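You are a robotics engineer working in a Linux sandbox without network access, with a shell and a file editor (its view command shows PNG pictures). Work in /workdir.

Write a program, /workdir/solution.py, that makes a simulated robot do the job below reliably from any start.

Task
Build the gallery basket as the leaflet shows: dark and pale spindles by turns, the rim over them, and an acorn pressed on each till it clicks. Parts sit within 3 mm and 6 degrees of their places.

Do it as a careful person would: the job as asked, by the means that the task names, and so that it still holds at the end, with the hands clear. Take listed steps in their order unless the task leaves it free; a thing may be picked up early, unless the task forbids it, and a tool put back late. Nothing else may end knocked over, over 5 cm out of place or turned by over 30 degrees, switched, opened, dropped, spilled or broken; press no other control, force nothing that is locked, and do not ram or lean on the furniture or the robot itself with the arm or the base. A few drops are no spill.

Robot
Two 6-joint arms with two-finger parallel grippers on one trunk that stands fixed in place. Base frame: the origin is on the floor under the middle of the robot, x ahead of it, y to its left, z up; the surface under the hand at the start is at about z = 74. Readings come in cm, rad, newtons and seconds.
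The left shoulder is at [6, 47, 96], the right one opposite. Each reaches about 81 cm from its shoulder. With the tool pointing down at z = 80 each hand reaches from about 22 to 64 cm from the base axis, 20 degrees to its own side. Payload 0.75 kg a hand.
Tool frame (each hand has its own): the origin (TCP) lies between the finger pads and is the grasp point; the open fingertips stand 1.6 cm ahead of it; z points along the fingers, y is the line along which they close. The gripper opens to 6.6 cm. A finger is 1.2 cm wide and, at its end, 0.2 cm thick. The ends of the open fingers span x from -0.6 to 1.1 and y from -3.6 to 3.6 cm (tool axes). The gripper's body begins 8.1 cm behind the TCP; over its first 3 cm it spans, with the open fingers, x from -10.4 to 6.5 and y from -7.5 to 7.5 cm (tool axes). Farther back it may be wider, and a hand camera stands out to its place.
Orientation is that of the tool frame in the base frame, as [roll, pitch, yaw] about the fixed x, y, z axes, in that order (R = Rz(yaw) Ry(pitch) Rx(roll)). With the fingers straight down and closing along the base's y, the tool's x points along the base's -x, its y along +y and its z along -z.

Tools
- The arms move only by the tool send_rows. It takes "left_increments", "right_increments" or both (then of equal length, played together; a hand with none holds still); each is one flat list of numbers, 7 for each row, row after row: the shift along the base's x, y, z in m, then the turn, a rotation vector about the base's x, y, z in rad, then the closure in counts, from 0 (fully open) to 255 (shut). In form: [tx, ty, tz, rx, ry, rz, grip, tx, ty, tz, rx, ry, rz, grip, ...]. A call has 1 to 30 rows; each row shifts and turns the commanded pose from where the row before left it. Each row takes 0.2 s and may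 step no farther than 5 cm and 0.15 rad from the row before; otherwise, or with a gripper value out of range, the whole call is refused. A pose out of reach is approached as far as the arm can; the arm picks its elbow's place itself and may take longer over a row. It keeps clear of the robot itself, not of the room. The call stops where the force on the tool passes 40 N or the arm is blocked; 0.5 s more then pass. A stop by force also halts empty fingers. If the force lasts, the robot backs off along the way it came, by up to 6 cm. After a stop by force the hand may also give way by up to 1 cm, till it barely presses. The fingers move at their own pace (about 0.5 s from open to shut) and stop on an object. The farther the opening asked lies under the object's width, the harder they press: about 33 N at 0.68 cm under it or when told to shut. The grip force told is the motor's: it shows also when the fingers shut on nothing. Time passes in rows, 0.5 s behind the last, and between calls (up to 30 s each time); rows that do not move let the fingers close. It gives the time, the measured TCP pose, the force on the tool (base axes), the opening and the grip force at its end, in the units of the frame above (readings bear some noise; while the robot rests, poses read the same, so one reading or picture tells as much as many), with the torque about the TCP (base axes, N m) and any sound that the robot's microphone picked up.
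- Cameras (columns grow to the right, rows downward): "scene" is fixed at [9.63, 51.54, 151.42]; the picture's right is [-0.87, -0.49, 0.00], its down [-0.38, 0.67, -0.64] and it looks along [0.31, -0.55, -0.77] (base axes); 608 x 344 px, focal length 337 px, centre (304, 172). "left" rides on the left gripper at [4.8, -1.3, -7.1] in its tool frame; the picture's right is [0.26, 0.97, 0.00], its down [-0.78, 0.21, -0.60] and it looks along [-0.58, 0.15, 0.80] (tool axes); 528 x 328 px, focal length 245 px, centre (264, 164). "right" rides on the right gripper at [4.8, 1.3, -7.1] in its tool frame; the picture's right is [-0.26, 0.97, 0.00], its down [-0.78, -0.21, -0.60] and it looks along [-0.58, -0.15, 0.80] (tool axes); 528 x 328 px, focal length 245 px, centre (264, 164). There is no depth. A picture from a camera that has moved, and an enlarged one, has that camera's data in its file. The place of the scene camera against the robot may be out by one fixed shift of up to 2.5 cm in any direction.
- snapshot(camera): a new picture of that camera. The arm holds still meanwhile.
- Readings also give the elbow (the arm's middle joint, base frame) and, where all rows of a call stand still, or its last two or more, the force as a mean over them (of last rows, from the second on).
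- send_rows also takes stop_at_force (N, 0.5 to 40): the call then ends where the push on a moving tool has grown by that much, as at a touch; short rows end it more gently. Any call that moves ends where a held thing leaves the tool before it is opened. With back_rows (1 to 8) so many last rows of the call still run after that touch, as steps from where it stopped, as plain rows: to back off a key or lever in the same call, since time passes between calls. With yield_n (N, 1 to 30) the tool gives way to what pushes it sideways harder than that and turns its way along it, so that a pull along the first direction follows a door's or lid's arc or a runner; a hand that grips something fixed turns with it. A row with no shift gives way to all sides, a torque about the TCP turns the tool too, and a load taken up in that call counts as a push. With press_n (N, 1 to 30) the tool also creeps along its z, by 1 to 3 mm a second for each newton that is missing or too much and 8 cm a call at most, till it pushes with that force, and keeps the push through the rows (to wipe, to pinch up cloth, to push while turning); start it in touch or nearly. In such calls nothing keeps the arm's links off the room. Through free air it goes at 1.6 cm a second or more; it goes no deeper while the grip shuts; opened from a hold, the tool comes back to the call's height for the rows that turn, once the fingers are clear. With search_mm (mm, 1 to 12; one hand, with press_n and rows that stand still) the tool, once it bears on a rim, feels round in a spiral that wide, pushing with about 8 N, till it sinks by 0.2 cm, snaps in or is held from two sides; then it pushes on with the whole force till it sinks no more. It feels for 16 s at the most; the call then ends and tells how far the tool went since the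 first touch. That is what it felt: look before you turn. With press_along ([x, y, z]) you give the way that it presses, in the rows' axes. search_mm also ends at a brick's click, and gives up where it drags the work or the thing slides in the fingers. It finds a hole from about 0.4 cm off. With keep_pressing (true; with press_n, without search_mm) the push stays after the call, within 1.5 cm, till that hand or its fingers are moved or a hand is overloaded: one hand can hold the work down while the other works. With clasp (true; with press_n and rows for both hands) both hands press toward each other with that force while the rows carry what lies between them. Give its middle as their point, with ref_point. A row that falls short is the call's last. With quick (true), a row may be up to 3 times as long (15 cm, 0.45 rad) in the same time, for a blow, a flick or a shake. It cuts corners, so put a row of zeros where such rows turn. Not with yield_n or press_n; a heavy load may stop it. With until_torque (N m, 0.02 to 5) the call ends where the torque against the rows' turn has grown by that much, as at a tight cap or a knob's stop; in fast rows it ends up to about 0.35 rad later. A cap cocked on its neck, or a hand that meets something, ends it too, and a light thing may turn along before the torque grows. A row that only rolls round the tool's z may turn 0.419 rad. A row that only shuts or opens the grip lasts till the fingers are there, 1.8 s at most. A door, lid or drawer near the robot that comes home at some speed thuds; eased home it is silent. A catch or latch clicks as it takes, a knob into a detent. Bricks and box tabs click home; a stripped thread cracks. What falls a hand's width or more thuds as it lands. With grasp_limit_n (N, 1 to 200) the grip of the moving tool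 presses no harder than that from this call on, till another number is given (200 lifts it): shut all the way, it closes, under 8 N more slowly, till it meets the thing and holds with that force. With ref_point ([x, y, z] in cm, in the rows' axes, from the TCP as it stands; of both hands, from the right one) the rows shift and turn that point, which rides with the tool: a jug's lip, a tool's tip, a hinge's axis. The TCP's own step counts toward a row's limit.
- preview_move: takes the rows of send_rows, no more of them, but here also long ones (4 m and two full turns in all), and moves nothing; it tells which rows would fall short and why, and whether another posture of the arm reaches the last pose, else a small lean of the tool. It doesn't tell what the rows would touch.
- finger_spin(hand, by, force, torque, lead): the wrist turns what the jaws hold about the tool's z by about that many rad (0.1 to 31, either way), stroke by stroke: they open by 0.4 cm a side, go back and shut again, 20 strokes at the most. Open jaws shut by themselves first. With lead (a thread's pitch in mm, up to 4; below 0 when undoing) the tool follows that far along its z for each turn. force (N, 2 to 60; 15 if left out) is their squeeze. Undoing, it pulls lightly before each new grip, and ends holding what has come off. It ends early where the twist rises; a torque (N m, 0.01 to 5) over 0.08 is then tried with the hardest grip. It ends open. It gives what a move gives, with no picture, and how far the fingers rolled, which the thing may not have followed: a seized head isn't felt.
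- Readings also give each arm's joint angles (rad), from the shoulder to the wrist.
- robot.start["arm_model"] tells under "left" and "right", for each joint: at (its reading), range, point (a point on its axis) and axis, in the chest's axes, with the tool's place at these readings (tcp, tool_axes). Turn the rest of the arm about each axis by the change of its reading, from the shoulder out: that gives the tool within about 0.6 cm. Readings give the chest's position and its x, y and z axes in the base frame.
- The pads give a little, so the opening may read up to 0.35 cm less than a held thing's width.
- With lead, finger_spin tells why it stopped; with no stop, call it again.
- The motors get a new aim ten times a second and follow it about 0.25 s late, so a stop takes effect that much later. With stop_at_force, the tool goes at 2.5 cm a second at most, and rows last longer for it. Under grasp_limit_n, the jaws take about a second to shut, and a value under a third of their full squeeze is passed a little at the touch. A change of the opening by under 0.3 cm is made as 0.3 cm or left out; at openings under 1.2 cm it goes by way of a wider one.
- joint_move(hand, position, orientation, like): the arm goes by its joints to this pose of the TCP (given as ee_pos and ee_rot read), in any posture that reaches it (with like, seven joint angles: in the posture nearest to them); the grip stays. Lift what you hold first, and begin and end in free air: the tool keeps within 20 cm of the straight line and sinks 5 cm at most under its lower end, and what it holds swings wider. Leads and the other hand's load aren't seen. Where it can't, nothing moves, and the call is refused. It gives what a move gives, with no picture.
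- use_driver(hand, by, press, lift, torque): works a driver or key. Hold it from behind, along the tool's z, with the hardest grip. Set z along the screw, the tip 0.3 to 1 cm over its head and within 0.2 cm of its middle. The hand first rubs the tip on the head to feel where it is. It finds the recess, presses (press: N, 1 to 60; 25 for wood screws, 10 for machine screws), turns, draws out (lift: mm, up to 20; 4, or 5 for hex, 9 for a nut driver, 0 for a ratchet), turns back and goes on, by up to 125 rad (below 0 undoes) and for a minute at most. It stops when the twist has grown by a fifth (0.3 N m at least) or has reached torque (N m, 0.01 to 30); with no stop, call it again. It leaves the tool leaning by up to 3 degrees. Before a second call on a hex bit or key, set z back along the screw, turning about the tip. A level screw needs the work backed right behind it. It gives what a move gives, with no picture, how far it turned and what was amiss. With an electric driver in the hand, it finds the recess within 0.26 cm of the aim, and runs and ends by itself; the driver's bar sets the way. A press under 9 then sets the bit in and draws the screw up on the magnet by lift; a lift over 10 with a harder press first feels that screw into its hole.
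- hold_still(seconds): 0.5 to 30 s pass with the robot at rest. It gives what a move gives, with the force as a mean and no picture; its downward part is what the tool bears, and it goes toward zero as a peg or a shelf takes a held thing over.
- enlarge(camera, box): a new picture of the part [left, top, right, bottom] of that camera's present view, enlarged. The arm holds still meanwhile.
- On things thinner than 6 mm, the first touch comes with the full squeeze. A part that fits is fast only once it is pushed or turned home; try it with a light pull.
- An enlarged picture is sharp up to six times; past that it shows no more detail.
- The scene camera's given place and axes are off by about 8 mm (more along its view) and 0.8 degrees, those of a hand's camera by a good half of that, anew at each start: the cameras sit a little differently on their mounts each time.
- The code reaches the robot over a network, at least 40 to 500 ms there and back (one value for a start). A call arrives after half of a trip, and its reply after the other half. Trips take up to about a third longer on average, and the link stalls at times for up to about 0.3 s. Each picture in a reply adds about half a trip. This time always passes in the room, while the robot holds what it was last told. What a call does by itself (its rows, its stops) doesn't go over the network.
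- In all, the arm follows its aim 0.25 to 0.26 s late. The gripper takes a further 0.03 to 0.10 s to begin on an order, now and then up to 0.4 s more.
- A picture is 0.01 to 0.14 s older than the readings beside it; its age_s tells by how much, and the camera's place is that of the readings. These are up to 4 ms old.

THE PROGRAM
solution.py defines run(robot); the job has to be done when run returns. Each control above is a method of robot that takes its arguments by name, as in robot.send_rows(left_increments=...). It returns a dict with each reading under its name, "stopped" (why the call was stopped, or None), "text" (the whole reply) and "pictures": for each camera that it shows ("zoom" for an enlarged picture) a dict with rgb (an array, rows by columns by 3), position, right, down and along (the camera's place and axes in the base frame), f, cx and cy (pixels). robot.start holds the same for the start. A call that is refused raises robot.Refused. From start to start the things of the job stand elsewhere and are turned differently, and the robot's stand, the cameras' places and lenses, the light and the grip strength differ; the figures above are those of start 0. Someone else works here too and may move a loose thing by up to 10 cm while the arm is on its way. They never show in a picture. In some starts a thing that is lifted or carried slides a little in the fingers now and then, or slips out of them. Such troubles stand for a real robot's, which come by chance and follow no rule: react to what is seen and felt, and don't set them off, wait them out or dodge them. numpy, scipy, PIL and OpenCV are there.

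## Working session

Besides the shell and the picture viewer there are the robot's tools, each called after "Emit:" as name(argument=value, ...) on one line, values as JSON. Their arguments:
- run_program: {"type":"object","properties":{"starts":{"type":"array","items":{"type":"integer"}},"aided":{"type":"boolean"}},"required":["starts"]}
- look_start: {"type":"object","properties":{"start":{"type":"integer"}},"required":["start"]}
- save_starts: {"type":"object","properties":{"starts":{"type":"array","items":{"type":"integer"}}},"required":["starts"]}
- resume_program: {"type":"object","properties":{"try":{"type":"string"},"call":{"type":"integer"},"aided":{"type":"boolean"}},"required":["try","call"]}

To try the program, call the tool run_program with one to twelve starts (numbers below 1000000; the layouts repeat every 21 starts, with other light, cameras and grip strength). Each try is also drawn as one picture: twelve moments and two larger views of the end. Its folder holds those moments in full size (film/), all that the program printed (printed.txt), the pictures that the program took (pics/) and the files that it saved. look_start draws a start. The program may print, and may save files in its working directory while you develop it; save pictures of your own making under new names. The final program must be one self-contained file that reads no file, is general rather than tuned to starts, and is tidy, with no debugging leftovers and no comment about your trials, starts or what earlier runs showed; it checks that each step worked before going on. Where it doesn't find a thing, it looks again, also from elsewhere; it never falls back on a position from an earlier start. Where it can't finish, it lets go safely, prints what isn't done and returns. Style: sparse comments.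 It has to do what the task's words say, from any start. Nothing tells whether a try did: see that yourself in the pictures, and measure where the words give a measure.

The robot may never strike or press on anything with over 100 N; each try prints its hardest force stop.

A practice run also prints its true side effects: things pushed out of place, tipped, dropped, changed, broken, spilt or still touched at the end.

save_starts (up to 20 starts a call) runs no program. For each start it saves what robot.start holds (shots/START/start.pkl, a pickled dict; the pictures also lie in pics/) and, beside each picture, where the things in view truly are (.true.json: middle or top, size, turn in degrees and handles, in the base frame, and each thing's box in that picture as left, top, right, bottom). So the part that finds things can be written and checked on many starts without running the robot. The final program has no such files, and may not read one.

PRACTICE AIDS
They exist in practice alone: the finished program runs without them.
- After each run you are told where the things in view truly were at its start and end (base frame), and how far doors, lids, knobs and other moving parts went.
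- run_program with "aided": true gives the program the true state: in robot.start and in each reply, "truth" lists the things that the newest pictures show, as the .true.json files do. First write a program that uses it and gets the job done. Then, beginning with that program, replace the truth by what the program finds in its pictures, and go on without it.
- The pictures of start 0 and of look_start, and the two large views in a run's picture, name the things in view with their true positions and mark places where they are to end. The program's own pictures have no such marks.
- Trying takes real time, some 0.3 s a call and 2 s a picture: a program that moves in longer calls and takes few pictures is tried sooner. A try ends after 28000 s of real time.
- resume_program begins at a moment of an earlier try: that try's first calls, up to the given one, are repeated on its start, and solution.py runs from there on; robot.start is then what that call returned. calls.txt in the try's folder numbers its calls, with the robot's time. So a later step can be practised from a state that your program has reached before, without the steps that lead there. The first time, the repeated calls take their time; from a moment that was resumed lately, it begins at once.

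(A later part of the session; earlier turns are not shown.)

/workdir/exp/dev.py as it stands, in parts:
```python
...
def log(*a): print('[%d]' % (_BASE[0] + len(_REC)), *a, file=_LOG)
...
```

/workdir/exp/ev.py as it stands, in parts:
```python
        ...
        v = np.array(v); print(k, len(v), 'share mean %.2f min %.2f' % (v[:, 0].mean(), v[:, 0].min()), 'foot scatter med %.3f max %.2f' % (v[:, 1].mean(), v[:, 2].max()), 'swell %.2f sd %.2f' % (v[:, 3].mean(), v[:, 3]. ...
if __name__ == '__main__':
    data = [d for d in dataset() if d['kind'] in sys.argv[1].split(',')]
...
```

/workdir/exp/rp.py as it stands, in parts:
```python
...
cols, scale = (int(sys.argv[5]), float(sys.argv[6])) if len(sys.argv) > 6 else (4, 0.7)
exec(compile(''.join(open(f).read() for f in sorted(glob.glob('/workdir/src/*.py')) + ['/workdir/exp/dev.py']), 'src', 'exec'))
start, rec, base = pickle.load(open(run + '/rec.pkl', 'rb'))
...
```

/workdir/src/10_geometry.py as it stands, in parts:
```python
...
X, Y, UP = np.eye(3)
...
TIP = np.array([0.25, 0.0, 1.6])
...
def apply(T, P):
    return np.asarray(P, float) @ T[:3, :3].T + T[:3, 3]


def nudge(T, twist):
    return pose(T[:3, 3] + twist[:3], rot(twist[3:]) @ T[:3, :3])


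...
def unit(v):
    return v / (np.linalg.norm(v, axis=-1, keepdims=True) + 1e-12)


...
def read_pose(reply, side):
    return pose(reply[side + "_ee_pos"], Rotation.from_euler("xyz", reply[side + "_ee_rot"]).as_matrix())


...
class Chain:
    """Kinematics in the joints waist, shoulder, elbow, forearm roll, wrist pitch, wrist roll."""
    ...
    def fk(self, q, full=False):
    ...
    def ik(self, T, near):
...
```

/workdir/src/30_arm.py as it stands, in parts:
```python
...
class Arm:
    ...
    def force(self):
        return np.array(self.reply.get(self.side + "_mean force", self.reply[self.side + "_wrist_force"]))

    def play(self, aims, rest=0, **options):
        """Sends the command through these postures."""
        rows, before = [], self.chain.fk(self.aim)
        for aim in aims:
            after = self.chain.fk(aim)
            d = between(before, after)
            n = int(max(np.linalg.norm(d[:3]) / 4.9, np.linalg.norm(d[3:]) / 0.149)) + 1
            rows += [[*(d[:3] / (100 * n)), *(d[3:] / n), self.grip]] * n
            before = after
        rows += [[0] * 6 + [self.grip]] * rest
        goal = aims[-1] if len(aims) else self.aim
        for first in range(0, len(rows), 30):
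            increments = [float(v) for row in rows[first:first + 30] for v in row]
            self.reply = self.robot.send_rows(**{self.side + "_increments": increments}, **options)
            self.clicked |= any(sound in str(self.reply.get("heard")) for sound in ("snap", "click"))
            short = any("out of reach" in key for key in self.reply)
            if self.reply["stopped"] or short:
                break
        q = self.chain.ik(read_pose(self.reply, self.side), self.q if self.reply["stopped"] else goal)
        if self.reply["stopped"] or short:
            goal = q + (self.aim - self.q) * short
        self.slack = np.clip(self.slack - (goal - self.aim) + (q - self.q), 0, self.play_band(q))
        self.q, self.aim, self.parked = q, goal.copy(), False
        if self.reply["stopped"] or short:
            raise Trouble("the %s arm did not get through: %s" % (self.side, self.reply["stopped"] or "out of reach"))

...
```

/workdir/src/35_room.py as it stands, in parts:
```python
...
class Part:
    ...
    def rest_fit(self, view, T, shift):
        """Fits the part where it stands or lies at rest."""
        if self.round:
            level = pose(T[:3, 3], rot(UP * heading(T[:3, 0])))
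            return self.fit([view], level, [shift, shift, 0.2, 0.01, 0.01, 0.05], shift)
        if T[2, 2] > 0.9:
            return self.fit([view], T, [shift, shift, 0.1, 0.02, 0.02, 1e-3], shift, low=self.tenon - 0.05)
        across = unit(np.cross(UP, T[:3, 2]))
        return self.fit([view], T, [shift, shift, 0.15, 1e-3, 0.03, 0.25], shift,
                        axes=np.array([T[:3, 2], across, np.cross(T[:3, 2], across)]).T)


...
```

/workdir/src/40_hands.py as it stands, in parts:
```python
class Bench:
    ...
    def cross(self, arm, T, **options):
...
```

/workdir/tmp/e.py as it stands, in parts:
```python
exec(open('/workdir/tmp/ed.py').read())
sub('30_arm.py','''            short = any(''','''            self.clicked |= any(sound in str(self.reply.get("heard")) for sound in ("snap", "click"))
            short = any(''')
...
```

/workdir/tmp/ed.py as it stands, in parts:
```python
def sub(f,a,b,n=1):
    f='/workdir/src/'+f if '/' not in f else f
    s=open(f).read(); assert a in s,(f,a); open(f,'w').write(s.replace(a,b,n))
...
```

View /workdir/tmp/a.png

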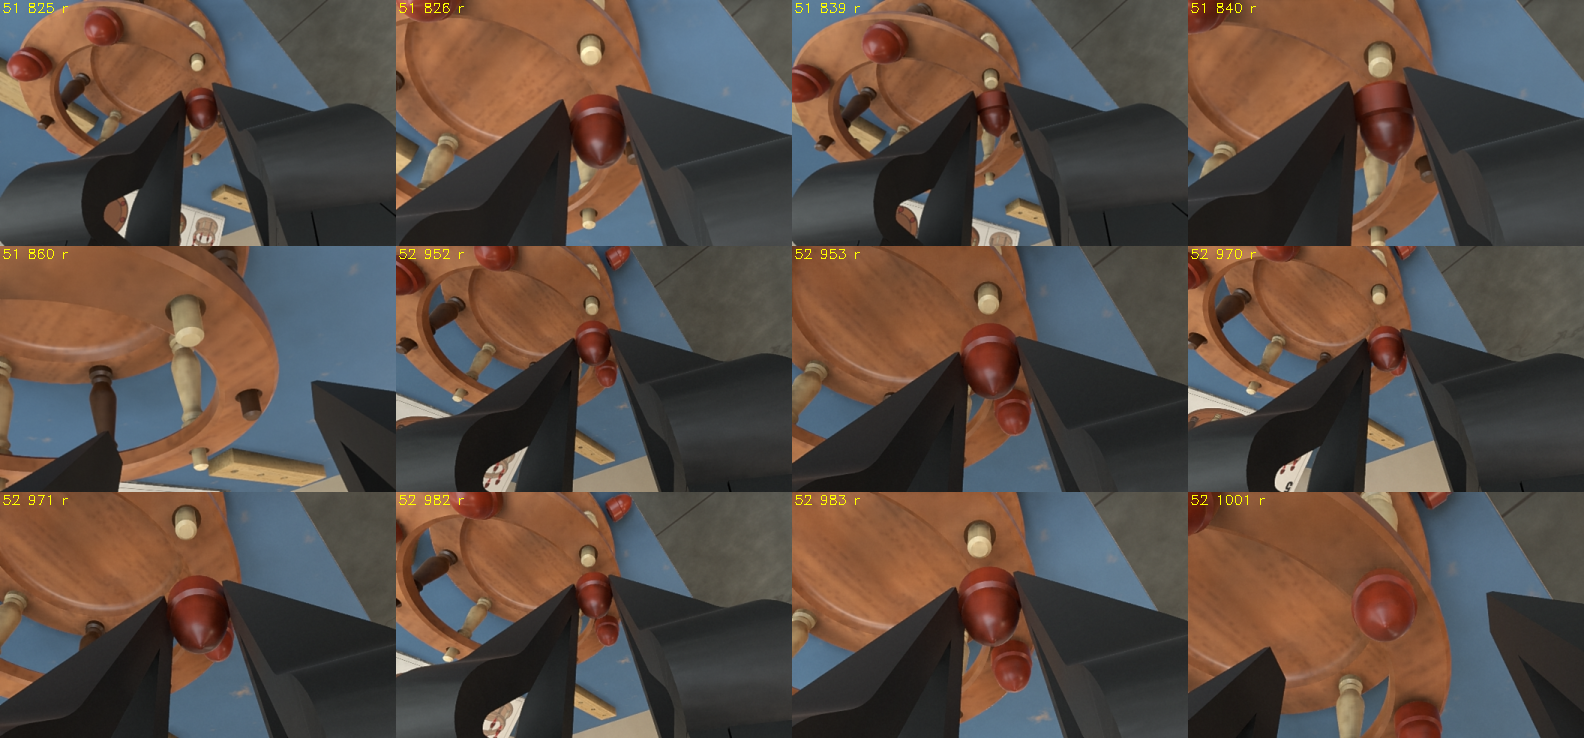

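```bash
cd /workdir; cat > exp/jq.py <<'E'
import sys,pickle,re
src=''.join(open('/workdir/src/'+f).read() for f in ['10_geometry.py','20_vision.py','30_arm.py'])
exec(src)
np.set_printoptions(precision=1,suppress=True,linewidth=200)
def load(run):
    d=pickle.load(open('/workdir/runs/%s/rec.pkl'%run,'rb')); return d
def track(run,side):
    start,rec,base=load(run)
    ch=Chain(start,side); cmd=read_pose(start,side); out={}
    q=ch.ik(cmd,np.zeros(6)); qa=q
    for i,(n,kw,r) in enumerate(rec):
        if n=='send_rows' and side+'_increments' in kw:
            for row in np.array(kw[side+'_increments']).reshape(-1,7):
                cmd=nudge(cmd,np.r_[row[:3]*100,row[3:6]]); qa=ch.ik(cmd,qa)
            q=ch.ik(read_pose(r,side),qa)
            if r['stopped'] or any('out of reach' in k for k in r): cmd=read_pose(r,side); qa=q
            out[i+1+base]=(q,qa,r)
    return ch,out
if __name__=='__main__':
    for spec in sys.argv[1:]:
        run,side,lo,hi=spec.split(':'); ch,out=track(run.replace('s','_start'),side)
        q0=None
        for c in range(int(lo),int(hi)+1):
            if c in out:
                q,qa,r=out[c]
                if q0 is None: q0=q; p0=apply(ch.fk(q),TIP); print(spec,np.round(q,2).tolist()); out_=unit((p0-ch.shoulder)*(1,1,0))
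                d=apply(ch.fk(q),TIP)-p0; F=np.array(r.get(side+'_mean force',r[side+'_wrist_force']))
                print(c,'dq',1000*(q-q0),'aim-q',1000*(qa-q),'rad/tan/z mm',10*np.array([d@out_,d@np.cross(UP,out_),d[2]]),'F',np.array([F@out_,F@np.cross(UP,out_),F[2]]),r.get('heard',''))
E
python3 exp/jq.py 029s52:right:955:965 029s52:right:973:979 029s46:right:763:773 029s47:right:875:882  029s47:right:800:812
```

```text
029s52:right:955:965 [1.05, 0.91, 0.93, 0.03, 1.1, -0.03]
955 dq [0. 0. 0. 0. 0. 0.] aim-q [  3.6 -33.    4.3 -23.4 -10.4  16.3] rad/tan/z mm [0. 0. 0.] F [15.1 -0.3 -1.2] 
956 dq [  0.2   0.4   8.1   0.2 -12.5  -0.3] aim-q [  3.5 -33.4  17.4 -23.5 -24.3  16.1] rad/tan/z mm [ 0.2  0.1 -2.4] F [14.3  1.1 -0.5] 
957 dq [ -0.8  -1.2  28.7   5.3 -42.4  -2.5] aim-q [  4.5 -31.8  13.1 -28.3 -17.   17.9] rad/tan/z mm [ 0.6  0.4 -7. ] F [13.4  0.7 -1.4] 
958 dq [ -1.2  -4.1  50.7   6.2 -69.4  -4. ] aim-q [  4.9 -28.9  10.4 -28.9 -15.9  19. ] rad/tan/z mm [  0.    0.2 -11.4] F [12.1  0.6 -0.7] 
959 dq [ -1.2  -8.8  60.7   6.1 -71.7  -4. ] aim-q [  4.9  -6.8  12.2 -30.1  -5.2  19.6] rad/tan/z mm [ -2.    0.3 -11.9] F [12.   0.2  5.8] 
960 dq [ -0.5 -14.9  70.6   5.6 -66.5  -3.1] aim-q [  4.2   8.    8.1 -30.2  -6.3  18.9] rad/tan/z mm [ -5.4   0.6 -11.9] F [4.4 0.5 8. ] 
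961 dq [ -1.8 -17.3  75.6   4.2 -69.1  -5.6] aim-q [  5.5  18.8   8.8 -29.2  -0.4  21.7] rad/tan/z mm [ -6.1  -0.4 -12.1] F [ 6.6  0.4 11.5] 
962 dq [ -1.1 -17.7  75.5   3.8 -63.7  -4.6] aim-q [  4.8  27.7  14.6 -28.8  -1.8  21. ] rad/tan/z mm [ -7.2  -0.1 -12.1] F [-0.2  0.9 12.8] 
963 dq [ -1.5 -19.1  79.5   7.8 -65.1  -9. ] aim-q [  5.1  39.8  17.8 -33.3   3.7  25.7] rad/tan/z mm [ -8.    0.5 -12.5] F [ 8.   0.9 17.9] 
964 dq [  1.  -18.1  83.6   4.1 -61.4  -7.5] aim-q [  2.7  49.4  20.9 -32.3   4.6  24.5] rad/tan/z mm [-10.2   1.2 -14.6] F [10.9  1.3 20.3] 
965 dq [ -2.5 -18.9  79.    6.  -77.7 -12.2] aim-q [  6.1 -14.  -17.9 -28.8  -7.7  27.2] rad/tan/z mm [ -5.1  -0.5 -11.9] F [-5.   0.3 -2.3] 
029s52:right:973:979 [1.05, 0.99, 0.79, 0.02, 1.27, -0.02]
973 dq [0. 0. 0. 0. 0. 0.] aim-q [  9.4   8.  -12.3 -29.7  -9.3  26.1] rad/tan/z mm [0. 0. 0.] F [-16.   -0.1  -0.9] 
974 dq [ -0.3   6.    0.4   0.2 -16.4   0.4] aim-q [  9.7  11.8  -5.3 -29.8  -4.5  25.5] rad/tan/z mm [ 2.8 -0.1 -3.2] F [ 4.1 -0.3  3. ] 
975 dq [  0.6   7.    6.4  -1.8 -27.4   1.7] aim-q [  8.8  16.9  -4.1 -27.7  -9.8  24. ] rad/tan/z mm [ 3.4 -0.1 -5.4] F [-3.6 -1.2  7.2] 
976 dq [  1.1   8.3   4.7  -1.7 -37.1   2. ] aim-q [  8.2  20.1   4.5 -27.8 -11.6  23.5] rad/tan/z mm [ 5.7  0.2 -5.4] F [ 5.3 -0.  11. ] 
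977 dq [  1.3   8.1   6.5  -3.7 -43.7   2.7] aim-q [  9.3   8.2 -14.  -27.7  -2.6  25.4] rad/tan/z mm [ 6.7 -0.1 -5.7] F [-0.6  0.1  4.9] 
978 dq [  3.   14.3  -4.8  -6.1 -40.8   6.3] aim-q [  7.5   1.9  -2.8 -25.2  -5.5  21.8] rad/tan/z mm [ 8.5  0.4 -5.8] F [ 3.6 -1.2  3.2] 
979 dq [  3.2  15.5  -6.4  -4.9 -49.2   6. ] aim-q [  7.3   0.8  14.5 -26.4 -19.5  21.9] rad/tan/z mm [10.6  0.7 -5.7] F [4.  0.4 6.3] 
029s46:right:763:773 [0.88, 0.83, 1.09, -0.0, 1.26, -0.04]
763 dq [0. 0. 0. 0. 0. 0.] aim-q [  8.2  16.1 -11.2 -25.5  -7.6  15.1] rad/tan/z mm [0. 0. 0.] F [-10.5   0.3   0. ] 
764 dq [-1.   2.5  8.3  1.2 -9.8 -1.4] aim-q [  9.2  24.   -3.6 -26.7 -14.3  16.7] rad/tan/z mm [-0.8 -0.3 -3.6] F [1.5 0.9 3.9] 
765 dq [ -0.9  10.2  14.8   0.9 -19.   -1.1] aim-q [  9.1  22.   -2.  -26.6 -16.5  16.7] rad/tan/z mm [-1.8 -0.2 -9.3] F [-2.4 -0.2  1.9] 
766 dq [ -0.9  14.2  13.3   0.8 -19.5  -1.1] aim-q [  9.1  21.2   3.2 -26.5 -22.1  16.8] rad/tan/z mm [ -1.7  -0.3 -10.9] F [ 1.2 -0.5  5.1] 
767 dq [ -0.9  16.1  34.2   0.4 -35.2  -2. ] aim-q [  9.1  34.8  -7.7 -27.1  -7.9  17.7] rad/tan/z mm [ -5.4  -0.4 -17.6] F [ 5.2  0.2 10.5] 
768 dq [ -1.   15.5  35.6  -0.5 -38.1  -0.8] aim-q [  9.3  42.9  -4.4 -26.5  -6.2  16.6] rad/tan/z mm [ -5.2  -0.6 -17.7] F [ 5.2  0.2 14.1] 
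769 dq [ -1.3  15.   36.5  -0.5 -38.5  -1. ] aim-q [  9.5  51.1  -0.4 -26.6  -6.5  16.8] rad/tan/z mm [ -5.3  -0.7 -17.7] F [ 6.8  0.2 18.2] 
770 dq [ -0.7  14.9  36.7  -1.8 -36.7   0. ] aim-q [  8.9  58.8   4.2 -25.6  -9.2  15.8] rad/tan/z mm [ -5.8  -0.7 -17.7] F [-0.   0.1 19.3] 
771 dq [ -1.6  14.4  38.6  -1.9 -38.1  -0.9] aim-q [  9.9  68.8   8.4 -25.4  -9.   16.8] rad/tan/z mm [ -6.   -1.2 -18. ] F [ 6.  -0.2 24.7] 
772 dq [ -2.3  14.4  39.1  -1.  -39.5  -5.8] aim-q [ 10.5  78.4  14.  -26.5  -8.8  21.7] rad/tan/z mm [ -5.9  -1.3 -18.1] F [ 7.5  0.1 32.3] 
773 dq [ -2.   17.8  30.    0.1 -30.8  -5.9] aim-q [ 10.2  17.6 -13.5 -25.8 -10.8  21.7] rad/tan/z mm [ -5.2  -1.  -17.2] F [-7.6  0.1 -0.4] 
029s47:right:875:882 [0.86, 0.87, 1.04, 0.02, 1.22, 0.0]
875 dq [0. 0. 0. 0. 0. 0.] aim-q [  5.7  37.6 -20.6 -19.1  -3.   13.7] rad/tan/z mm [0. 0. 0.] F [2.9 0.2 6. ] 
876 dq [-0.8  2.2  1.3  0.  -1.4 -0.8] aim-q [  6.5  51.2 -11.7 -18.5  -2.3  14.5] rad/tan/z mm [-0.3 -0.4 -1.5] F [ 2.8  0.1 13.1] snap
877 dq [-1.1  2.7  0.4  0.  -1.1 -1.1] aim-q [  6.8  34.9 -21.  -19.2  -2.   14.8] rad/tan/z mm [-0.2 -0.6 -1.5] F [-1.9  0.1  6.6] 
878 dq [-0.6  5.5  3.3  0.1 -3.8 -0.7] aim-q [  6.3  32.1 -23.9 -19.2   0.8  14.3] rad/tan/z mm [-0.9 -0.3 -3.8] F [-1.4  0.   3.4] 
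879 dq [ -1.2  -1.6 -46.9  -0.   95.5   0.3] aim-q [  6.9 -19.1 -22.5 -19.6  -9.1  15.6] rad/tan/z mm [-6.  -0.5 14.4] F [ 0.3 -0.2 -4.4] 
880 dq [ -1.2  -9.  -46.3   1.9  90.3  -2.3] aim-q [  6.9 -11.8 -23.  -21.6  -3.9  18.1] rad/tan/z mm [-4.3 -0.1 18. ] F [ 8.7  0.  -2.8] 
882 dq [ -1.5  -9.6 -47.    1.9  91.6  -2.5] aim-q [  7.2 -11.2 -22.4 -21.6  -5.2  18.4] rad/tan/z mm [-4.3 -0.2 18.5] F [ 9.5  0.  -2.3] 
029s47:right:800:812 [0.94, 0.72, 1.29, 0.01, 1.12, -0.08]
800 dq [0. 0. 0. 0. 0. 0.] aim-q [ 10.8  33.6 -18.2 -22.9  -5.9  22.9] rad/tan/z mm [0. 0. 0.] F [ 1.8 -1.   3.9] 
801 dq [ -0.    5.5   7.3   0.  -12.8  -0.1] aim-q [ 10.9  36.2 -20.2 -22.9  -8.   22.9] rad/tan/z mm [-0.4 -0.  -4.6] F [ 1.6 -1.3  4.4] 
802 dq [  0.6   9.1  12.1   0.3 -23.2  -1.6] aim-q [ 10.2  37.3 -19.5 -23.1  -6.8  24.4] rad/tan/z mm [-0.2  0.3 -7.6] F [ 0.8 -0.6  7.1] 
803 dq [  0.8   9.3  15.1   0.1 -24.4   0.6] aim-q [ 10.   51.6 -12.8 -20.8  -6.   22.1] rad/tan/z mm [-1.   0.4 -8.5] F [ 4.9 -0.4 13.8] 
804 dq [  0.7  13.4  18.9   1.7 -25.2  -0.2] aim-q [ 10.1  54.7 -11.8 -21.3  -5.5  23. ] rad/tan/z mm [ -2.7   0.6 -11.5] F [ 4.6 -0.4 15. ] snap
805 dq [  0.1  13.2  19.1   1.7 -25.1  -0.8] aim-q [ 10.7  33.2 -26.5 -24.5  -4.9  23.6] rad/tan/z mm [ -2.7   0.4 -11.4] F [-6.4  0.1  3.8] 
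806 dq [  0.2  13.3  19.2  -0.5 -25.5   0.3] aim-q [ 10.7  33.1 -26.7 -22.3  -4.5  22.5] rad/tan/z mm [ -2.7  -0.  -11.5] F [-6.5 -0.2  1.1] 
807 dq [ -0.1  -5.2 -19.8  -0.3  65.1   2.4] aim-q [ 10.9 -10.7 -30.9 -22.9  -2.3  23. ] rad/tan/z mm [-6.8 -0.   8. ] F [-0.6  0.3 -5.8] 
808 dq [  0.3  -6.7 -21.7  -0.1  66.5   2.7] aim-q [ 10.5  -9.2 -29.  -23.   -3.7  22.7] rad/tan/z mm [-6.3  0.2  9.2] F [ 0.8  0.1 -5.3] 
810 dq [  0.4  -8.1 -26.2  -0.1  72.3   2.8] aim-q [ 10.5  -7.8 -24.5 -23.   -9.6  22.6] rad/tan/z mm [-5.9  0.2 11.1] F [-1.2 -0.5 -4.7] 
811 dq [  0.7 -47.4 -27.4   0.2  69.8   3. ] aim-q [ 10.2 -11.4 -23.3 -23.3  -7.   22.5] rad/tan/z mm [-1.4  0.4 30. ] F [ 5.1 -0.1 -2.9] 
812 dq [-356.5 -392.4  590.9   -8.2   40.6  137.7] aim-q [ 10.6  10.7  -3.9 -19.  -22.5  25.4] rad/tan/z mm [-203.3 -102.3   13.8] F [ 8.1 -2.4 -1.9] 
```

```bash
cd /workdir; cat > tmp/gf.py <<'E'
import pickle,re,numpy as np
for s in range(43,54):
    run='runs/029_start%d'%s
    start,rec,base=pickle.load(open(run+'/rec.pkl','rb'))
    L=open(run+'/log.txt').read()
    out=[]
    for m in re.finditer(r'\[(\d+)\]   push 8 \[(.*?)\] \[(.*?)\] (\S+)',L):
        n,kw,r=rec[int(m[1])-1]; side='left' if 'left_increments' in kw else 'right'
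        out.append('%s%.2f/%.0f z%.2f'%(side[0],r[side+'_grip_width'],r[side+'_grasp_force'],float(m[2].split()[2])))
    print(s,' '.join(out[:9]))
E
python3 tmp/gf.py
```

```text
43 r1.67/33 z-0.33 r1.77/33 z-0.06 l1.77/33 z0.06 r1.67/33 z0.01 l1.67/33 z0.09 r1.70/33 z-0.18 r1.77/33 z-0.14 r1.67/33 z-0.05 r1.67/33 z0.04
44 r1.68/33 z-0.22 r1.74/33 z0.04 r1.77/33 z0.04 r1.77/32 z-0.04 r1.68/34 z-0.03 r1.77/33 z-0.01 r1.77/32 z0.02 r1.77/33 z-0.08
45 r1.68/21 z-0.26 r1.68/21 z-0.04 r1.68/21 z-0.18 r1.80/21 z-0.17 r1.80/21 z-0.13 r1.80/21 z-0.42
46 r1.68/25 z-0.42 r1.69/26 z-0.58 r1.68/25 z-0.16 r1.68/25 z-0.16 r1.68/25 z-0.30 l1.69/25 z0.25 l1.68/25 z0.12 l1.67/25 z-0.29 l1.68/25 z-0.04
47 l1.67/32 z-0.28 r1.77/33 z-0.08 l1.77/33 z-0.03 r1.73/33 z-0.08 r1.77/33 z0.09 r1.67/34 z-0.05 r1.67/33 z0.03 r1.73/33 z-0.11
48 r1.66/33 z-0.37
49 r1.68/26 z-0.39 l1.78/26 z-0.42 l1.66/26 z-0.11 l1.78/26 z-0.32 l1.66/26 z-0.13 l1.68/26 z-0.11 r1.78/26 z-0.19 r1.68/26 z-0.22 r1.68/26 z0.06
50 l1.68/29 z-0.48 r1.79/30 z-0.11 r1.68/28 z0.35 r1.79/29 z-0.04 r1.67/29 z0.01 r1.81/29 z-0.18 r1.68/29 z-0.12 r1.79/29 z-0.14
51 r1.67/31 z-0.43 r1.76/31 z-0.54 r1.78/31 z-0.11 r1.67/31 z0.20 r1.65/31 z0.32 r1.67/31 z-0.43 r1.78/31 z0.15 r1.67/30 z-0.10 r1.76/30 z-0.20
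52 r1.68/33 z-0.26 l1.73/33 z-0.01 r1.77/33 z-0.00 r1.77/32 z0.11 r1.77/33 z0.07 r1.73/33 z-0.02 l1.66/34 z0.18 r1.66/33 z0.06 r1.66/33 z-0.23
53 r1.72/21 z-0.13 r1.68/21 z-0.15 l1.76/21 z0.03 r1.72/21 z-0.22 l1.68/21 z-0.34 r1.68/21 z-0.07 r1.68/22 z0.04 r1.72/21 z-0.08
```

```bash
cd /workdir; f(){ sed -n "/^\[$2\] /,/^\[$3\] /p" runs/029_start$1/log.txt | grep -v -e 'stops so far' -e examine -e checkpoint -e 'SOUND stopped'| sed -e 's/  */ /g' -e 's/array//g' -e 's/SOUND .* can//' | cut -c1-190; echo; }; f 48 594 615; f 43 717 725; f 51 671 680; grep -h "out of reach, appr" runs/029_start{43,46,49,51,52}/log.txt | cut -c1-10,70-260
```

```text
[594] refit acorn [ 0.01 -0.01 0.01 -0. 0.01 0.01] share 0.55 n 67
[594] plan acorn [ 34.92 -20.63 75.04] [ 0.98 0.21 -0.01] cost 1.29 ('right', ([-0.64, -0.14, -0.76]), ([28.49, -4.86, 83.33]))
[594] plan acorn [ 34.92 -20.63 75.04] [ 0.98 0.21 -0.01] cost 1.26 ('right', ([-0.64, -0.14, -0.76]), ([ 30., -22., 74.]))
[597] refit acorn [ 0.12 -0.02 -0.08 0. -0. 0.03] share 0.69 n 92
[598] settle [ 0.08 -0.04 0.19] [0. 0. 0.]
[599] refit acorn [ 0. 0.04 -0.07 -0. 0. -0.01] share 0.63 n 82
[601] settle [ 0.11 -0.1 0.35] [-0. 0. 0.]
[602] settle [-0.17 -0.02 -0.17] [ 0. -0. 0.]
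[602] settle [-0.01 0.02 0.27] [ 0. -0. 0.]
[603] settle [ 0.06 0.05 -0.07] [-0. 0. 0.]
[603] at grip [ 0.07 0.05 -0.04 0. -0. -0. ]
[604] gripped 1.68 [ 0.09 0.07 -0.08 0. -0. -0. ]
[609] in hand [ 0.08 -0.07 -0.49 -0. 0.46 0.01] shares [0.49 0.61 0.51 0.61 0.48 0.62 0.54 0.62 0.55] 70
[610] STOP stopped in row 4 (right hand): the force on the tool passed its limit at 42 N (the readings are from after the stop); the commanded pose is now the measured one
[610] SETBACK the right arm did not get through: stopped in row 4 (right hand): the force on the tool passed its limit at 42 N (the readings are from after the stop); the commanded pose is n
[611] SETBACK the part cannot be put in its place as it is held

[717] refit acorn [ 0. -0.01 -0.02 -0.01 0. -0. ] share 0.97 n 119
[717] plan acorn [ 53.61 -31.16 74.67] [ 0.01 1. -0.05] cost 1.78 ('right', ([-0.01, -0.68, -0.73]), ([31.38, -4.88, 83.31]))
[717] plan acorn [ 53.61 -31.16 74.67] [ 0.01 1. -0.05] cost 1.56 ('right', ([-0.01, -0.75, -0.66]), ([ 52., -32., 74.]))
[720] refit acorn [-0.01 0.19 0.22 -0.06 -0. -0.02] share 0.92 n 123
[721]  row 3 (row 3: joint 2 at its end (1 is at the shoulder); short by 0.4 cm and 0.017 rad)
[721] SETBACK the right arm did not get through: out of reach

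[671] refit acorn [ 0. -0. -0.03 -0. -0. -0. ] share 0.98 n 129
[671] plan acorn [ 55.36 -30.97 74.77] [ 0.62 -0.78 0.02] cost 1.65 ('right', ([-0.39, 0.49, -0.77]), ([41.84, -8.71, 83.31]))
[671] plan acorn [ 55.36 -30.97 74.77] [ 0.62 -0.78 0.02] cost 1.40 ('right', ([-0.39, 0.49, -0.77]), ([ 56., -32., 74.]))
[674] refit acorn [ 0.03 -0.02 -0.03 0.01 0.01 -0. ] share 0.98 n 134
[675] settle [ 0.24 -0.17 0.46] [0. 0.01 0. ]
[676] settle [-0.12 0.02 -0.3 ] [ 0. -0. 0.]
[677] refit acorn [-0.01 -0. 0. 0.01 0.01 -0. ] share 0.99 n 136
[679] settle [ 0.15 -0.08 0.77] [-0. 0. 0.]
[680] settle [-0.09 0.09 0.21] [-0.01 0. -0.01]

[721] SOUN row 3 (row 3: joint 2 at its end (1 is at the shoulder); short by 0.4 cm and 0.017 rad)
[1109] SOU row 2 (row 2: joint 2 at its end (1 is at the shoulder); short by 0.5 cm and 0.017 rad)
[1113] SOUn row 7 (row 7: the arm can't take that pose from this posture; short by 1.3 cm and 0.017 rad)
[1115] SOUn row 2 (row 2: the arm can't take that pose from this posture; short by 1.6 cm and 0.017 rad)
[683] SOUN row 1 (row 1: joint 2 at its end (1 is at the shoulder); short by 0.4 cm and 0.0 rad)
[766] SOUN row 1 (row 1: joint 2 at its end (1 is at the shoulder); short by 0.4 cm and 0.0 rad)
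[651] SOUNrow 8 (row 8: the arm can't take that pose from this posture; short by 1.5 cm and 0.017 rad)
```

```bash
cd /workdir; python3 exp/show.py 3 1 029s48:all:560:620; cat > tmp/t.py <<'E'
import sys; sys.argv=['x']; exec(open('/workdir/exp/jq.py').read())
np.set_printoptions(precision=3)
for run,side,cs in (('029_start43','right',(719,721)),('029_start46','left',(1107,1109)),('029_start49','right',(1112,1113)),('029_start51','right',(682,683)),('029_start52','left',(650,651)),('029_start48','right',(608,610,611,612,613))):
    ch,out=track(run,side); print(run,ch.limits.T.round(2).tolist())
    for c in range(cs[0]-1,cs[-1]+1):
        if c in out: print(c,out[c][0],out[c][1],np.round(apply(ch.fk(out[c][0]),TIP),1),out[c][2][side+'_wrist_force'], out[c][2][side+'_joint angles'])
E
python3 tmp/t.py
```

```text
029_start43 [[-3.05, -1.62, -0.16, -3.05, -1.83, -3.05], [3.05, 1.42, 2.91, 3.05, 2.2, 3.05]]
718 [ 0.346  1.075  0.714  0.07   1.605 -0.058] [ 0.357  1.102  0.67   0.049  1.616 -0.046] [ 53.1 -28.4  83.3] [-13.2, -4.8, -0.4] [0.346, 0.881, 0.0, 0.908, 0.07, 1.606, -0.059]
719 [ 0.631  1.369  0.506 -0.673  1.779  2.194] [ 0.631  1.398  0.445 -0.66   1.795  2.192] [ 53.7 -28.3  78.6] [-12.4, -9.6, 3.1] [0.632, 1.173, 0.0, 0.7, -0.674, 1.78, 2.194]
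721 [ 0.626  1.418  0.477 -0.677  1.796  2.204] [ 0.626  1.418  0.477 -0.677  1.796  2.204] [ 53.3 -28.8  76.9] [-10.8, -6.5, 2.9] [0.627, 1.222, 0.0, 0.67, -0.677, 1.798, 2.203]
029_start46 [[-3.05, -1.62, -0.16, -3.05, -1.83, -3.05], [3.05, 1.42, 2.91, 3.05, 2.2, 3.05]]
1106 [-0.617  0.935  0.93  -0.029  1.579 -0.031] [-0.623  0.968  0.886 -0.025  1.595 -0.038] [43.7 19.5 84.9] [-2.7, 2.5, 1.6] [0.618, 0.74, 0.0, 1.124, 0.03, 1.581, 0.03]
1107 [-0.764  1.409  0.34   0.45   1.93  -2.644] [-0.767  1.42   0.317  0.443  1.913 -2.657] [47.5 19.2 78.9] [-12.3, 12.9, 2.3] [0.764, 1.215, 0.0, 0.534, -0.449, 1.93, 2.642]
1109 [-0.764  1.426  0.329  0.445  1.923 -2.656] [-0.764  1.426  0.329  0.445  1.923 -2.656] [47.6 19.1 78.2] [3.8, -3.4, 2.0] [0.764, 1.23, 0.0, 0.524, -0.443, 1.922, 2.655]
029_start49 [[-3.05, -1.62, -0.16, -3.05, -1.83, -3.05], [3.05, 1.42, 2.91, 3.05, 2.2, 3.05]]
1111 [ 0.792  0.683  1.525  0.514  0.328 -0.572] [ 0.801  0.659  1.51   0.437  0.316 -0.496] [42.9 -4.7 84.7] [-1.0, -1.3, -5.2] [0.792, 0.487, 0.0, 1.719, 0.51, 0.33, -0.569]
1112 [ 0.792  0.62   1.491  0.408  0.416 -0.461] [ 0.801  0.595  1.481  0.329  0.4   -0.38 ] [43.  -4.7 88.3] [-1.1, 0.2, -4.9] [0.791, 0.424, 0.0, 1.686, 0.407, 0.419, -0.461]
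1113 [ 0.546  0.581  1.871  0.803  0.039 -0.91 ] [ 0.546  0.581  1.871  0.803  0.039 -0.91 ] [ 47.5 -21.1  81.3] [6.4, 4.1, -5.0] [0.546, 0.386, 0.0, 2.066, 0.808, 0.04, -0.916]
029_start51 [[-3.05, -1.62, -0.16, -3.05, -1.83, -3.05], [3.05, 1.42, 2.91, 3.05, 2.2, 3.05]]
681 [0.063 1.422 0.48  0.596 1.663 0.918] [0.057 1.442 0.448 0.619 1.667 0.908] [ 56.  -31.6  74.8] [6.1, -0.7, 0.9] [0.063, 1.229, 0.0, 0.672, 0.597, 1.665, 0.918]
682 [0.063 1.422 0.48  0.596 1.663 0.918] [0.057 1.45  0.425 0.62  1.68  0.915] [ 56.  -31.6  74.8] [-1.4, -0.9, 1.7] [0.063, 1.229, 0.0, 0.672, 0.597, 1.665, 0.918]
683 [0.063 1.422 0.481 0.596 1.663 0.917] [0.063 1.422 0.481 0.596 1.663 0.917] [ 56.  -31.6  74.7] [-0.4, -0.5, 1.0] [0.063, 1.229, 0.0, 0.672, 0.597, 1.665, 0.918]
029_start52 [[-3.05, -1.62, -0.16, -3.05, -1.83, -3.05], [3.05, 1.42, 2.91, 3.05, 2.2, 3.05]]
649 [-0.592  1.113  0.768  0.335  0.53  -0.289] [-0.597  1.083  0.722  0.363  0.556 -0.315] [66.4 10.7 84.6] [-0.5, -0.2, -4.2] [0.592, 0.918, 0.0, 0.963, -0.333, 0.532, 0.286]
650 [-0.592  1.069  0.73   0.317  0.614 -0.266] [-0.597  1.04   0.685  0.332  0.639 -0.279] [66.5 11.  88.3] [-1.1, 1.3, -5.2] [0.592, 0.873, 0.0, 0.927, -0.318, 0.614, 0.265]
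651 [-0.539  0.768  1.591 -0.257  0.037  0.248] [-0.539  0.768  1.591 -0.257  0.037  0.248] [54.7 17.7 80.7] [9.0, -5.0, -5.1] [0.538, 0.572, 0.0, 1.787, 0.29, 0.037, -0.283]
029_start48 [[-3.05, -1.62, -0.16, -3.05, -1.83, -3.05], [3.05, 1.42, 2.91, 3.05, 2.2, 3.05]]
607 [ 0.505  0.917  1.468  0.522  1.431 -2.627] [ 0.5    0.884  1.489  0.537  1.382 -2.655] [ 30.3 -21.5  77.7] [7.9, 4.5, -4.1] [0.506, 0.719, 0.0, 1.665, 0.522, 1.431, -2.627]
608 [ 0.498  0.926  1.515  0.537  1.369 -2.654] [ 0.49   0.933  1.537  0.559  1.319 -2.68 ] [ 29.7 -21.9  76.3] [1.3, 1.4, 2.2] [0.497, 0.728, 0.0, 1.712, 0.538, 1.368, -2.655]
610 [ 0.431  1.204  1.278  0.685  1.739 -2.664] [ 0.431  1.204  1.278  0.685  1.739 -2.664] [ 29.2 -21.6  75.8] [2.8, 1.9, 4.9] [0.431, 1.007, 0.0, 1.475, 0.684, 1.738, -2.665]
611 [ 0.432  1.115  1.312  0.689  1.773 -2.642] [ 0.431  1.088  1.331  0.696  1.776 -2.63 ] [ 29.5 -21.5  79.1] [7.5, 4.0, -6.0] [0.431, 0.918, 0.0, 1.51, 0.689, 1.772, -2.642]
612 [ 0.432  1.027  1.344  0.702  1.811 -2.601] [ 0.431  1.002  1.359  0.707  1.818 -2.589] [ 29.5 -21.4  82.6] [7.6, 3.7, -5.2] [0.433, 0.829, 0.0, 1.541, 0.702, 1.81, -2.601]
613 [ 0.432  0.949  1.344  0.702  1.816 -2.594] [ 0.431  0.919  1.359  0.707  1.818 -2.589] [ 30.3 -21.   85.2] [-0.3, 0.4, -4.1] [0.433, 0.752, 0.0, 1.541, 0.702, 1.815, -2.595]
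```

View /workdir/tmp/a.png

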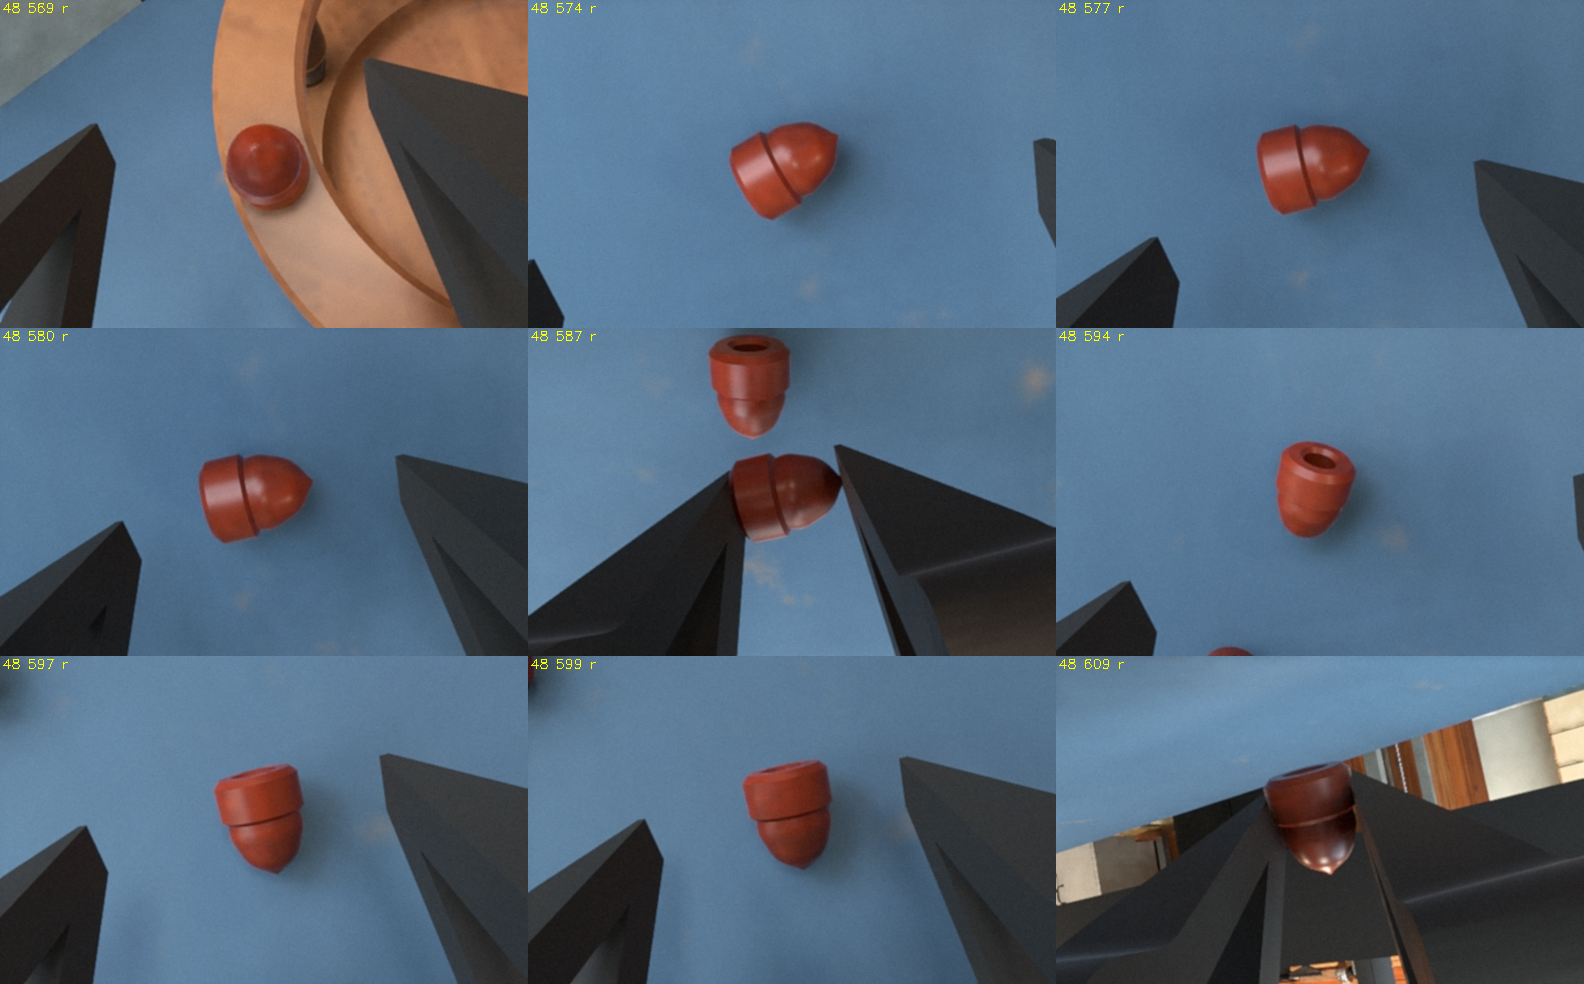

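```bash
cd /workdir; cat exp/rp.py | head -40; ls runs/029_start48/ck_5[89]* runs/029_start48/ck_6*| tr '\n' ' '; cat runs/029_start*/log.txt | grep heard | cut -d' ' -f2- | sort | uniq -c; cat > tmp/t.py <<'E'
import sys; sys.argv=['x']; exec(open('/workdir/exp/jq.py').read())
np.set_printoptions(precision=2)
ch,out=track('029_start48','right')
for c in range(613,630):
    if c in out: r=out[c][2]; print(c,out[c][0],np.round(apply(ch.fk(out[c][0]),TIP),1),ch.fk(out[c][0])[:3,2],r['right_wrist_force'],(r['stopped'] or '')[:90])
E
python3 tmp/t.py
```

```text
"""rp.py RUN CHECKPOINT LO HI [cols scale]: replay from a checkpoint, draw the fits on pictures LO..HI"""
import sys, glob, pickle, traceback, re, os
os.chdir('/workdir/tmp')
run = '/workdir/runs/' + sys.argv[1].replace('s', '_start'); ck, lo, hi = map(int, sys.argv[2:5])
cols, scale = (int(sys.argv[5]), float(sys.argv[6])) if len(sys.argv) > 6 else (4, 0.7)
exec(compile(''.join(open(f).read() for f in sorted(glob.glob('/workdir/src/*.py')) + ['/workdir/exp/dev.py']), 'src', 'exec'))
start, rec, base = pickle.load(open(run + '/rec.pkl', 'rb'))
class End(BaseException): pass
class Replay:
    Refused = KeyError
    def __init__(s): s.start, s.i, s.last = start, ck - base, None
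    def __getattr__(s, name):
        def call(**kw):
            if name in ('snapshot', 'enlarge'):
                while s.i < len(rec) and not rec[s.i][2]['pictures']: s.i += 1
            if s.i >= len(rec) or s.i + base >= hi: raise End
            r = dict(rec[s.i][2])
            if r['pictures'] and name not in ('snapshot', 'enlarge'): return s.last
            s.i += 1
            if r['pictures']:
                p = dict(list(r['pictures'].values())[0]); p['rgb'] = cv2.imdecode(p['rgb'], 1); r['pictures'] = {'zoom': p, kw['camera']: p}
            else: s.last = r
            return r
        return call
robot = Replay()
def log(*a):
    if robot.i + base >= lo: print('[%d]' % (robot.i + base), *a)
best = {}
_init = Fit.__init__
def init(self, views, model, T, *a, **k):
    _init(self, views, model, T, *a, **k); c = robot.i + base
    key = (c, model.__name__)
    if c >= lo and (key not in best or self.share >= best[key][0]): best[key] = (self.share, views[0], model, self.T.copy())
Fit.__init__ = init
path = [p for p in [run + '/ck_%d.pkl' % ck] + glob.glob('/workdir/runs/*_start%s/ck_%d.pkl' % (run.split('start')[-1], ck)) if os.path.exists(p)]
if ck:
    u = _Unpick(open(path[0], 'rb')); u.robot = robot; job = u.load()
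try:
    if not ck: job = Job(robot); job.begin()
    while job.step(): pass
runs/029_start48/ck_591.pkl runs/029_start48/ck_61.pkl runs/029_start48/ck_611.pkl runs/029_start48/ck_612.pkl runs/029_start48/ck_617.pkl runs/029_start48/ck_622.pkl runs/029_start48/ck_627.pkl runs/029_start48/ck_633.pkl runs/029_start48/ck_640.pkl runs/029_start48/ck_645.pkl runs/029_start48/ck_651.pkl runs/029_start48/ck_657.pkl runs/029_start48/ck_663.pkl runs/029_start48/ck_669.pkl runs/029_start48/ck_675.pkl runs/029_start48/ck_681.pkl runs/029_start48/ck_687.pkl runs/029_start48/ck_693.pkl runs/029_start48/ck_699.pkl       2 SOUND heard pop
      2 SOUND heard pop, pop
     65 SOUND heard snap
      1 SOUND heard thud
613 [ 0.43  0.95  1.34  0.7   1.82 -2.59] [ 30.3 -21.   85.2] [-0.87  0.29 -0.4 ] [-0.3, 0.4, -4.1] 
614 [ 0.43  1.1   1.31  0.68  1.73 -2.69] [ 30.2 -21.2  78.9] [-0.87  0.28 -0.4 ] [-5.9, -2.7, 3.9] 
615 [ 0.43  1.18  1.31  0.67  1.71 -2.7 ] [ 29.  -21.9  75.8] [-0.89  0.27 -0.36] [-5.1, -1.9, 3.6] 
616 [ 0.43  1.2   1.29  0.68  1.72 -2.65] [ 29.1 -21.7  75.6] [-0.9   0.27 -0.35] [-0.6, 0.4, 4.4] stopped in row 3 (right hand): the force on the tool passed its limit at 40 N (the reading
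617 [ 0.43  1.12  1.34  0.69  1.76 -2.62] [ 28.8 -21.8  78.5] [-0.9   0.27 -0.34] [7.0, 1.9, -7.1] 
618 [ 0.43  1.01  1.34  0.68  1.76 -2.62] [ 30.3 -21.1  82.3] [-0.87  0.28 -0.41] [-1.9, -0.4, -4.2] 
619 [ 0.43  1.06  1.31  0.68  1.73 -2.65] [ 30.9 -20.9  80.2] [-0.86  0.29 -0.42] [-7.5, -3.5, 4.1] 
620 [ 0.43  1.19  1.3   0.68  1.73 -2.64] [ 29.  -21.9  75.8] [-0.9   0.27 -0.34] [-5.6, -2.0, 4.2] 
621 [ 0.43  1.21  1.28  0.68  1.74 -2.59] [ 29.1 -21.6  75.7] [-0.9   0.27 -0.34] [-0.6, 0.2, 3.1] stopped in row 3 (right hand): the force on the tool passed its limit at 40 N (the reading
622 [ 0.43  1.13  1.31  0.69  1.77 -2.56] [ 29.2 -21.5  78.7] [-0.9   0.27 -0.33] [6.9, 3.7, -7.0] 
623 [ 0.43  1.01  1.31  0.69  1.77 -2.55] [ 30.8 -20.8  82.6] [-0.86  0.29 -0.41] [3.4, 1.6, -4.6] 
624 [ 0.43  1.06  1.3   0.68  1.74 -2.59] [ 30.8 -20.8  80.3] [-0.86  0.29 -0.42] [-7.4, -3.7, 3.6] 
625 [ 0.43  1.19  1.3   0.68  1.73 -2.6 ] [ 29.1 -21.8  75.8] [-0.9   0.27 -0.34] [-3.9, -1.6, 3.5] 
626 [ 0.43  1.21  1.28  0.68  1.73 -2.55] [ 29.1 -21.6  75.6] [-0.9   0.27 -0.34] [-0.6, -0.4, 3.3] stopped in row 3 (right hand): the force on the tool passed its limit at 40 N (the reading
627 [ 0.43  1.13  1.31  0.69  1.77 -2.52] [ 29.2 -21.6  78.6] [-0.9   0.27 -0.33] [6.9, 3.4, -7.0] 
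628 [ 0.43  1.02  1.31  0.69  1.77 -2.52] [ 30.7 -20.9  82.4] [-0.87  0.28 -0.41] [4.3, 2.0, -5.4] 
629 [ 0.43  1.06  1.3   0.68  1.74 -2.55] [ 30.9 -20.8  80.3] [-0.86  0.29 -0.42] [-6.6, -3.9, 3.1] 
```

```bash
cd /workdir; cat > tmp/e1.py <<'E'
exec(open('/workdir/tmp/ed.py').read())
sub('src/35_room.py','[shift, shift, 0.15, 1e-3, 0.03, 0.25]','[shift, shift, 0.15, 1e-3, 0.15, 0.25]')
E
cat tmp/ed.py; python3 tmp/e1.py; python3 exp/rp.py 029s48 591 591 610 4 0.75 2>&1 | grep -v settle | cut -c1-200
```

```text
def sub(f,a,b,n=1):
    f='/workdir/src/'+f if '/' not in f else f
    s=open(f).read(); assert a in s,(f,a); open(f,'w').write(s.replace(a,b,n))
def swap(f,a,b,new):
    """replace from the start of a up to the start of b"""
    f='/workdir/src/'+f
    s=open(f).read(); i=s.index(a); j=s.index(b,i+1) if b else len(s); open(f,'w').write(s[:i]+new+s[j:])
Traceback (most recent call last):
  File "/workdir/exp/rp.py", line 7, in <module>
    start, rec, base = pickle.load(open(run + '/rec.pkl', 'rb'))
                                        ~~~~^~~~~~~~~~~~
TypeError: unsupported operand type(s) for +: 'function' and 'str'
```

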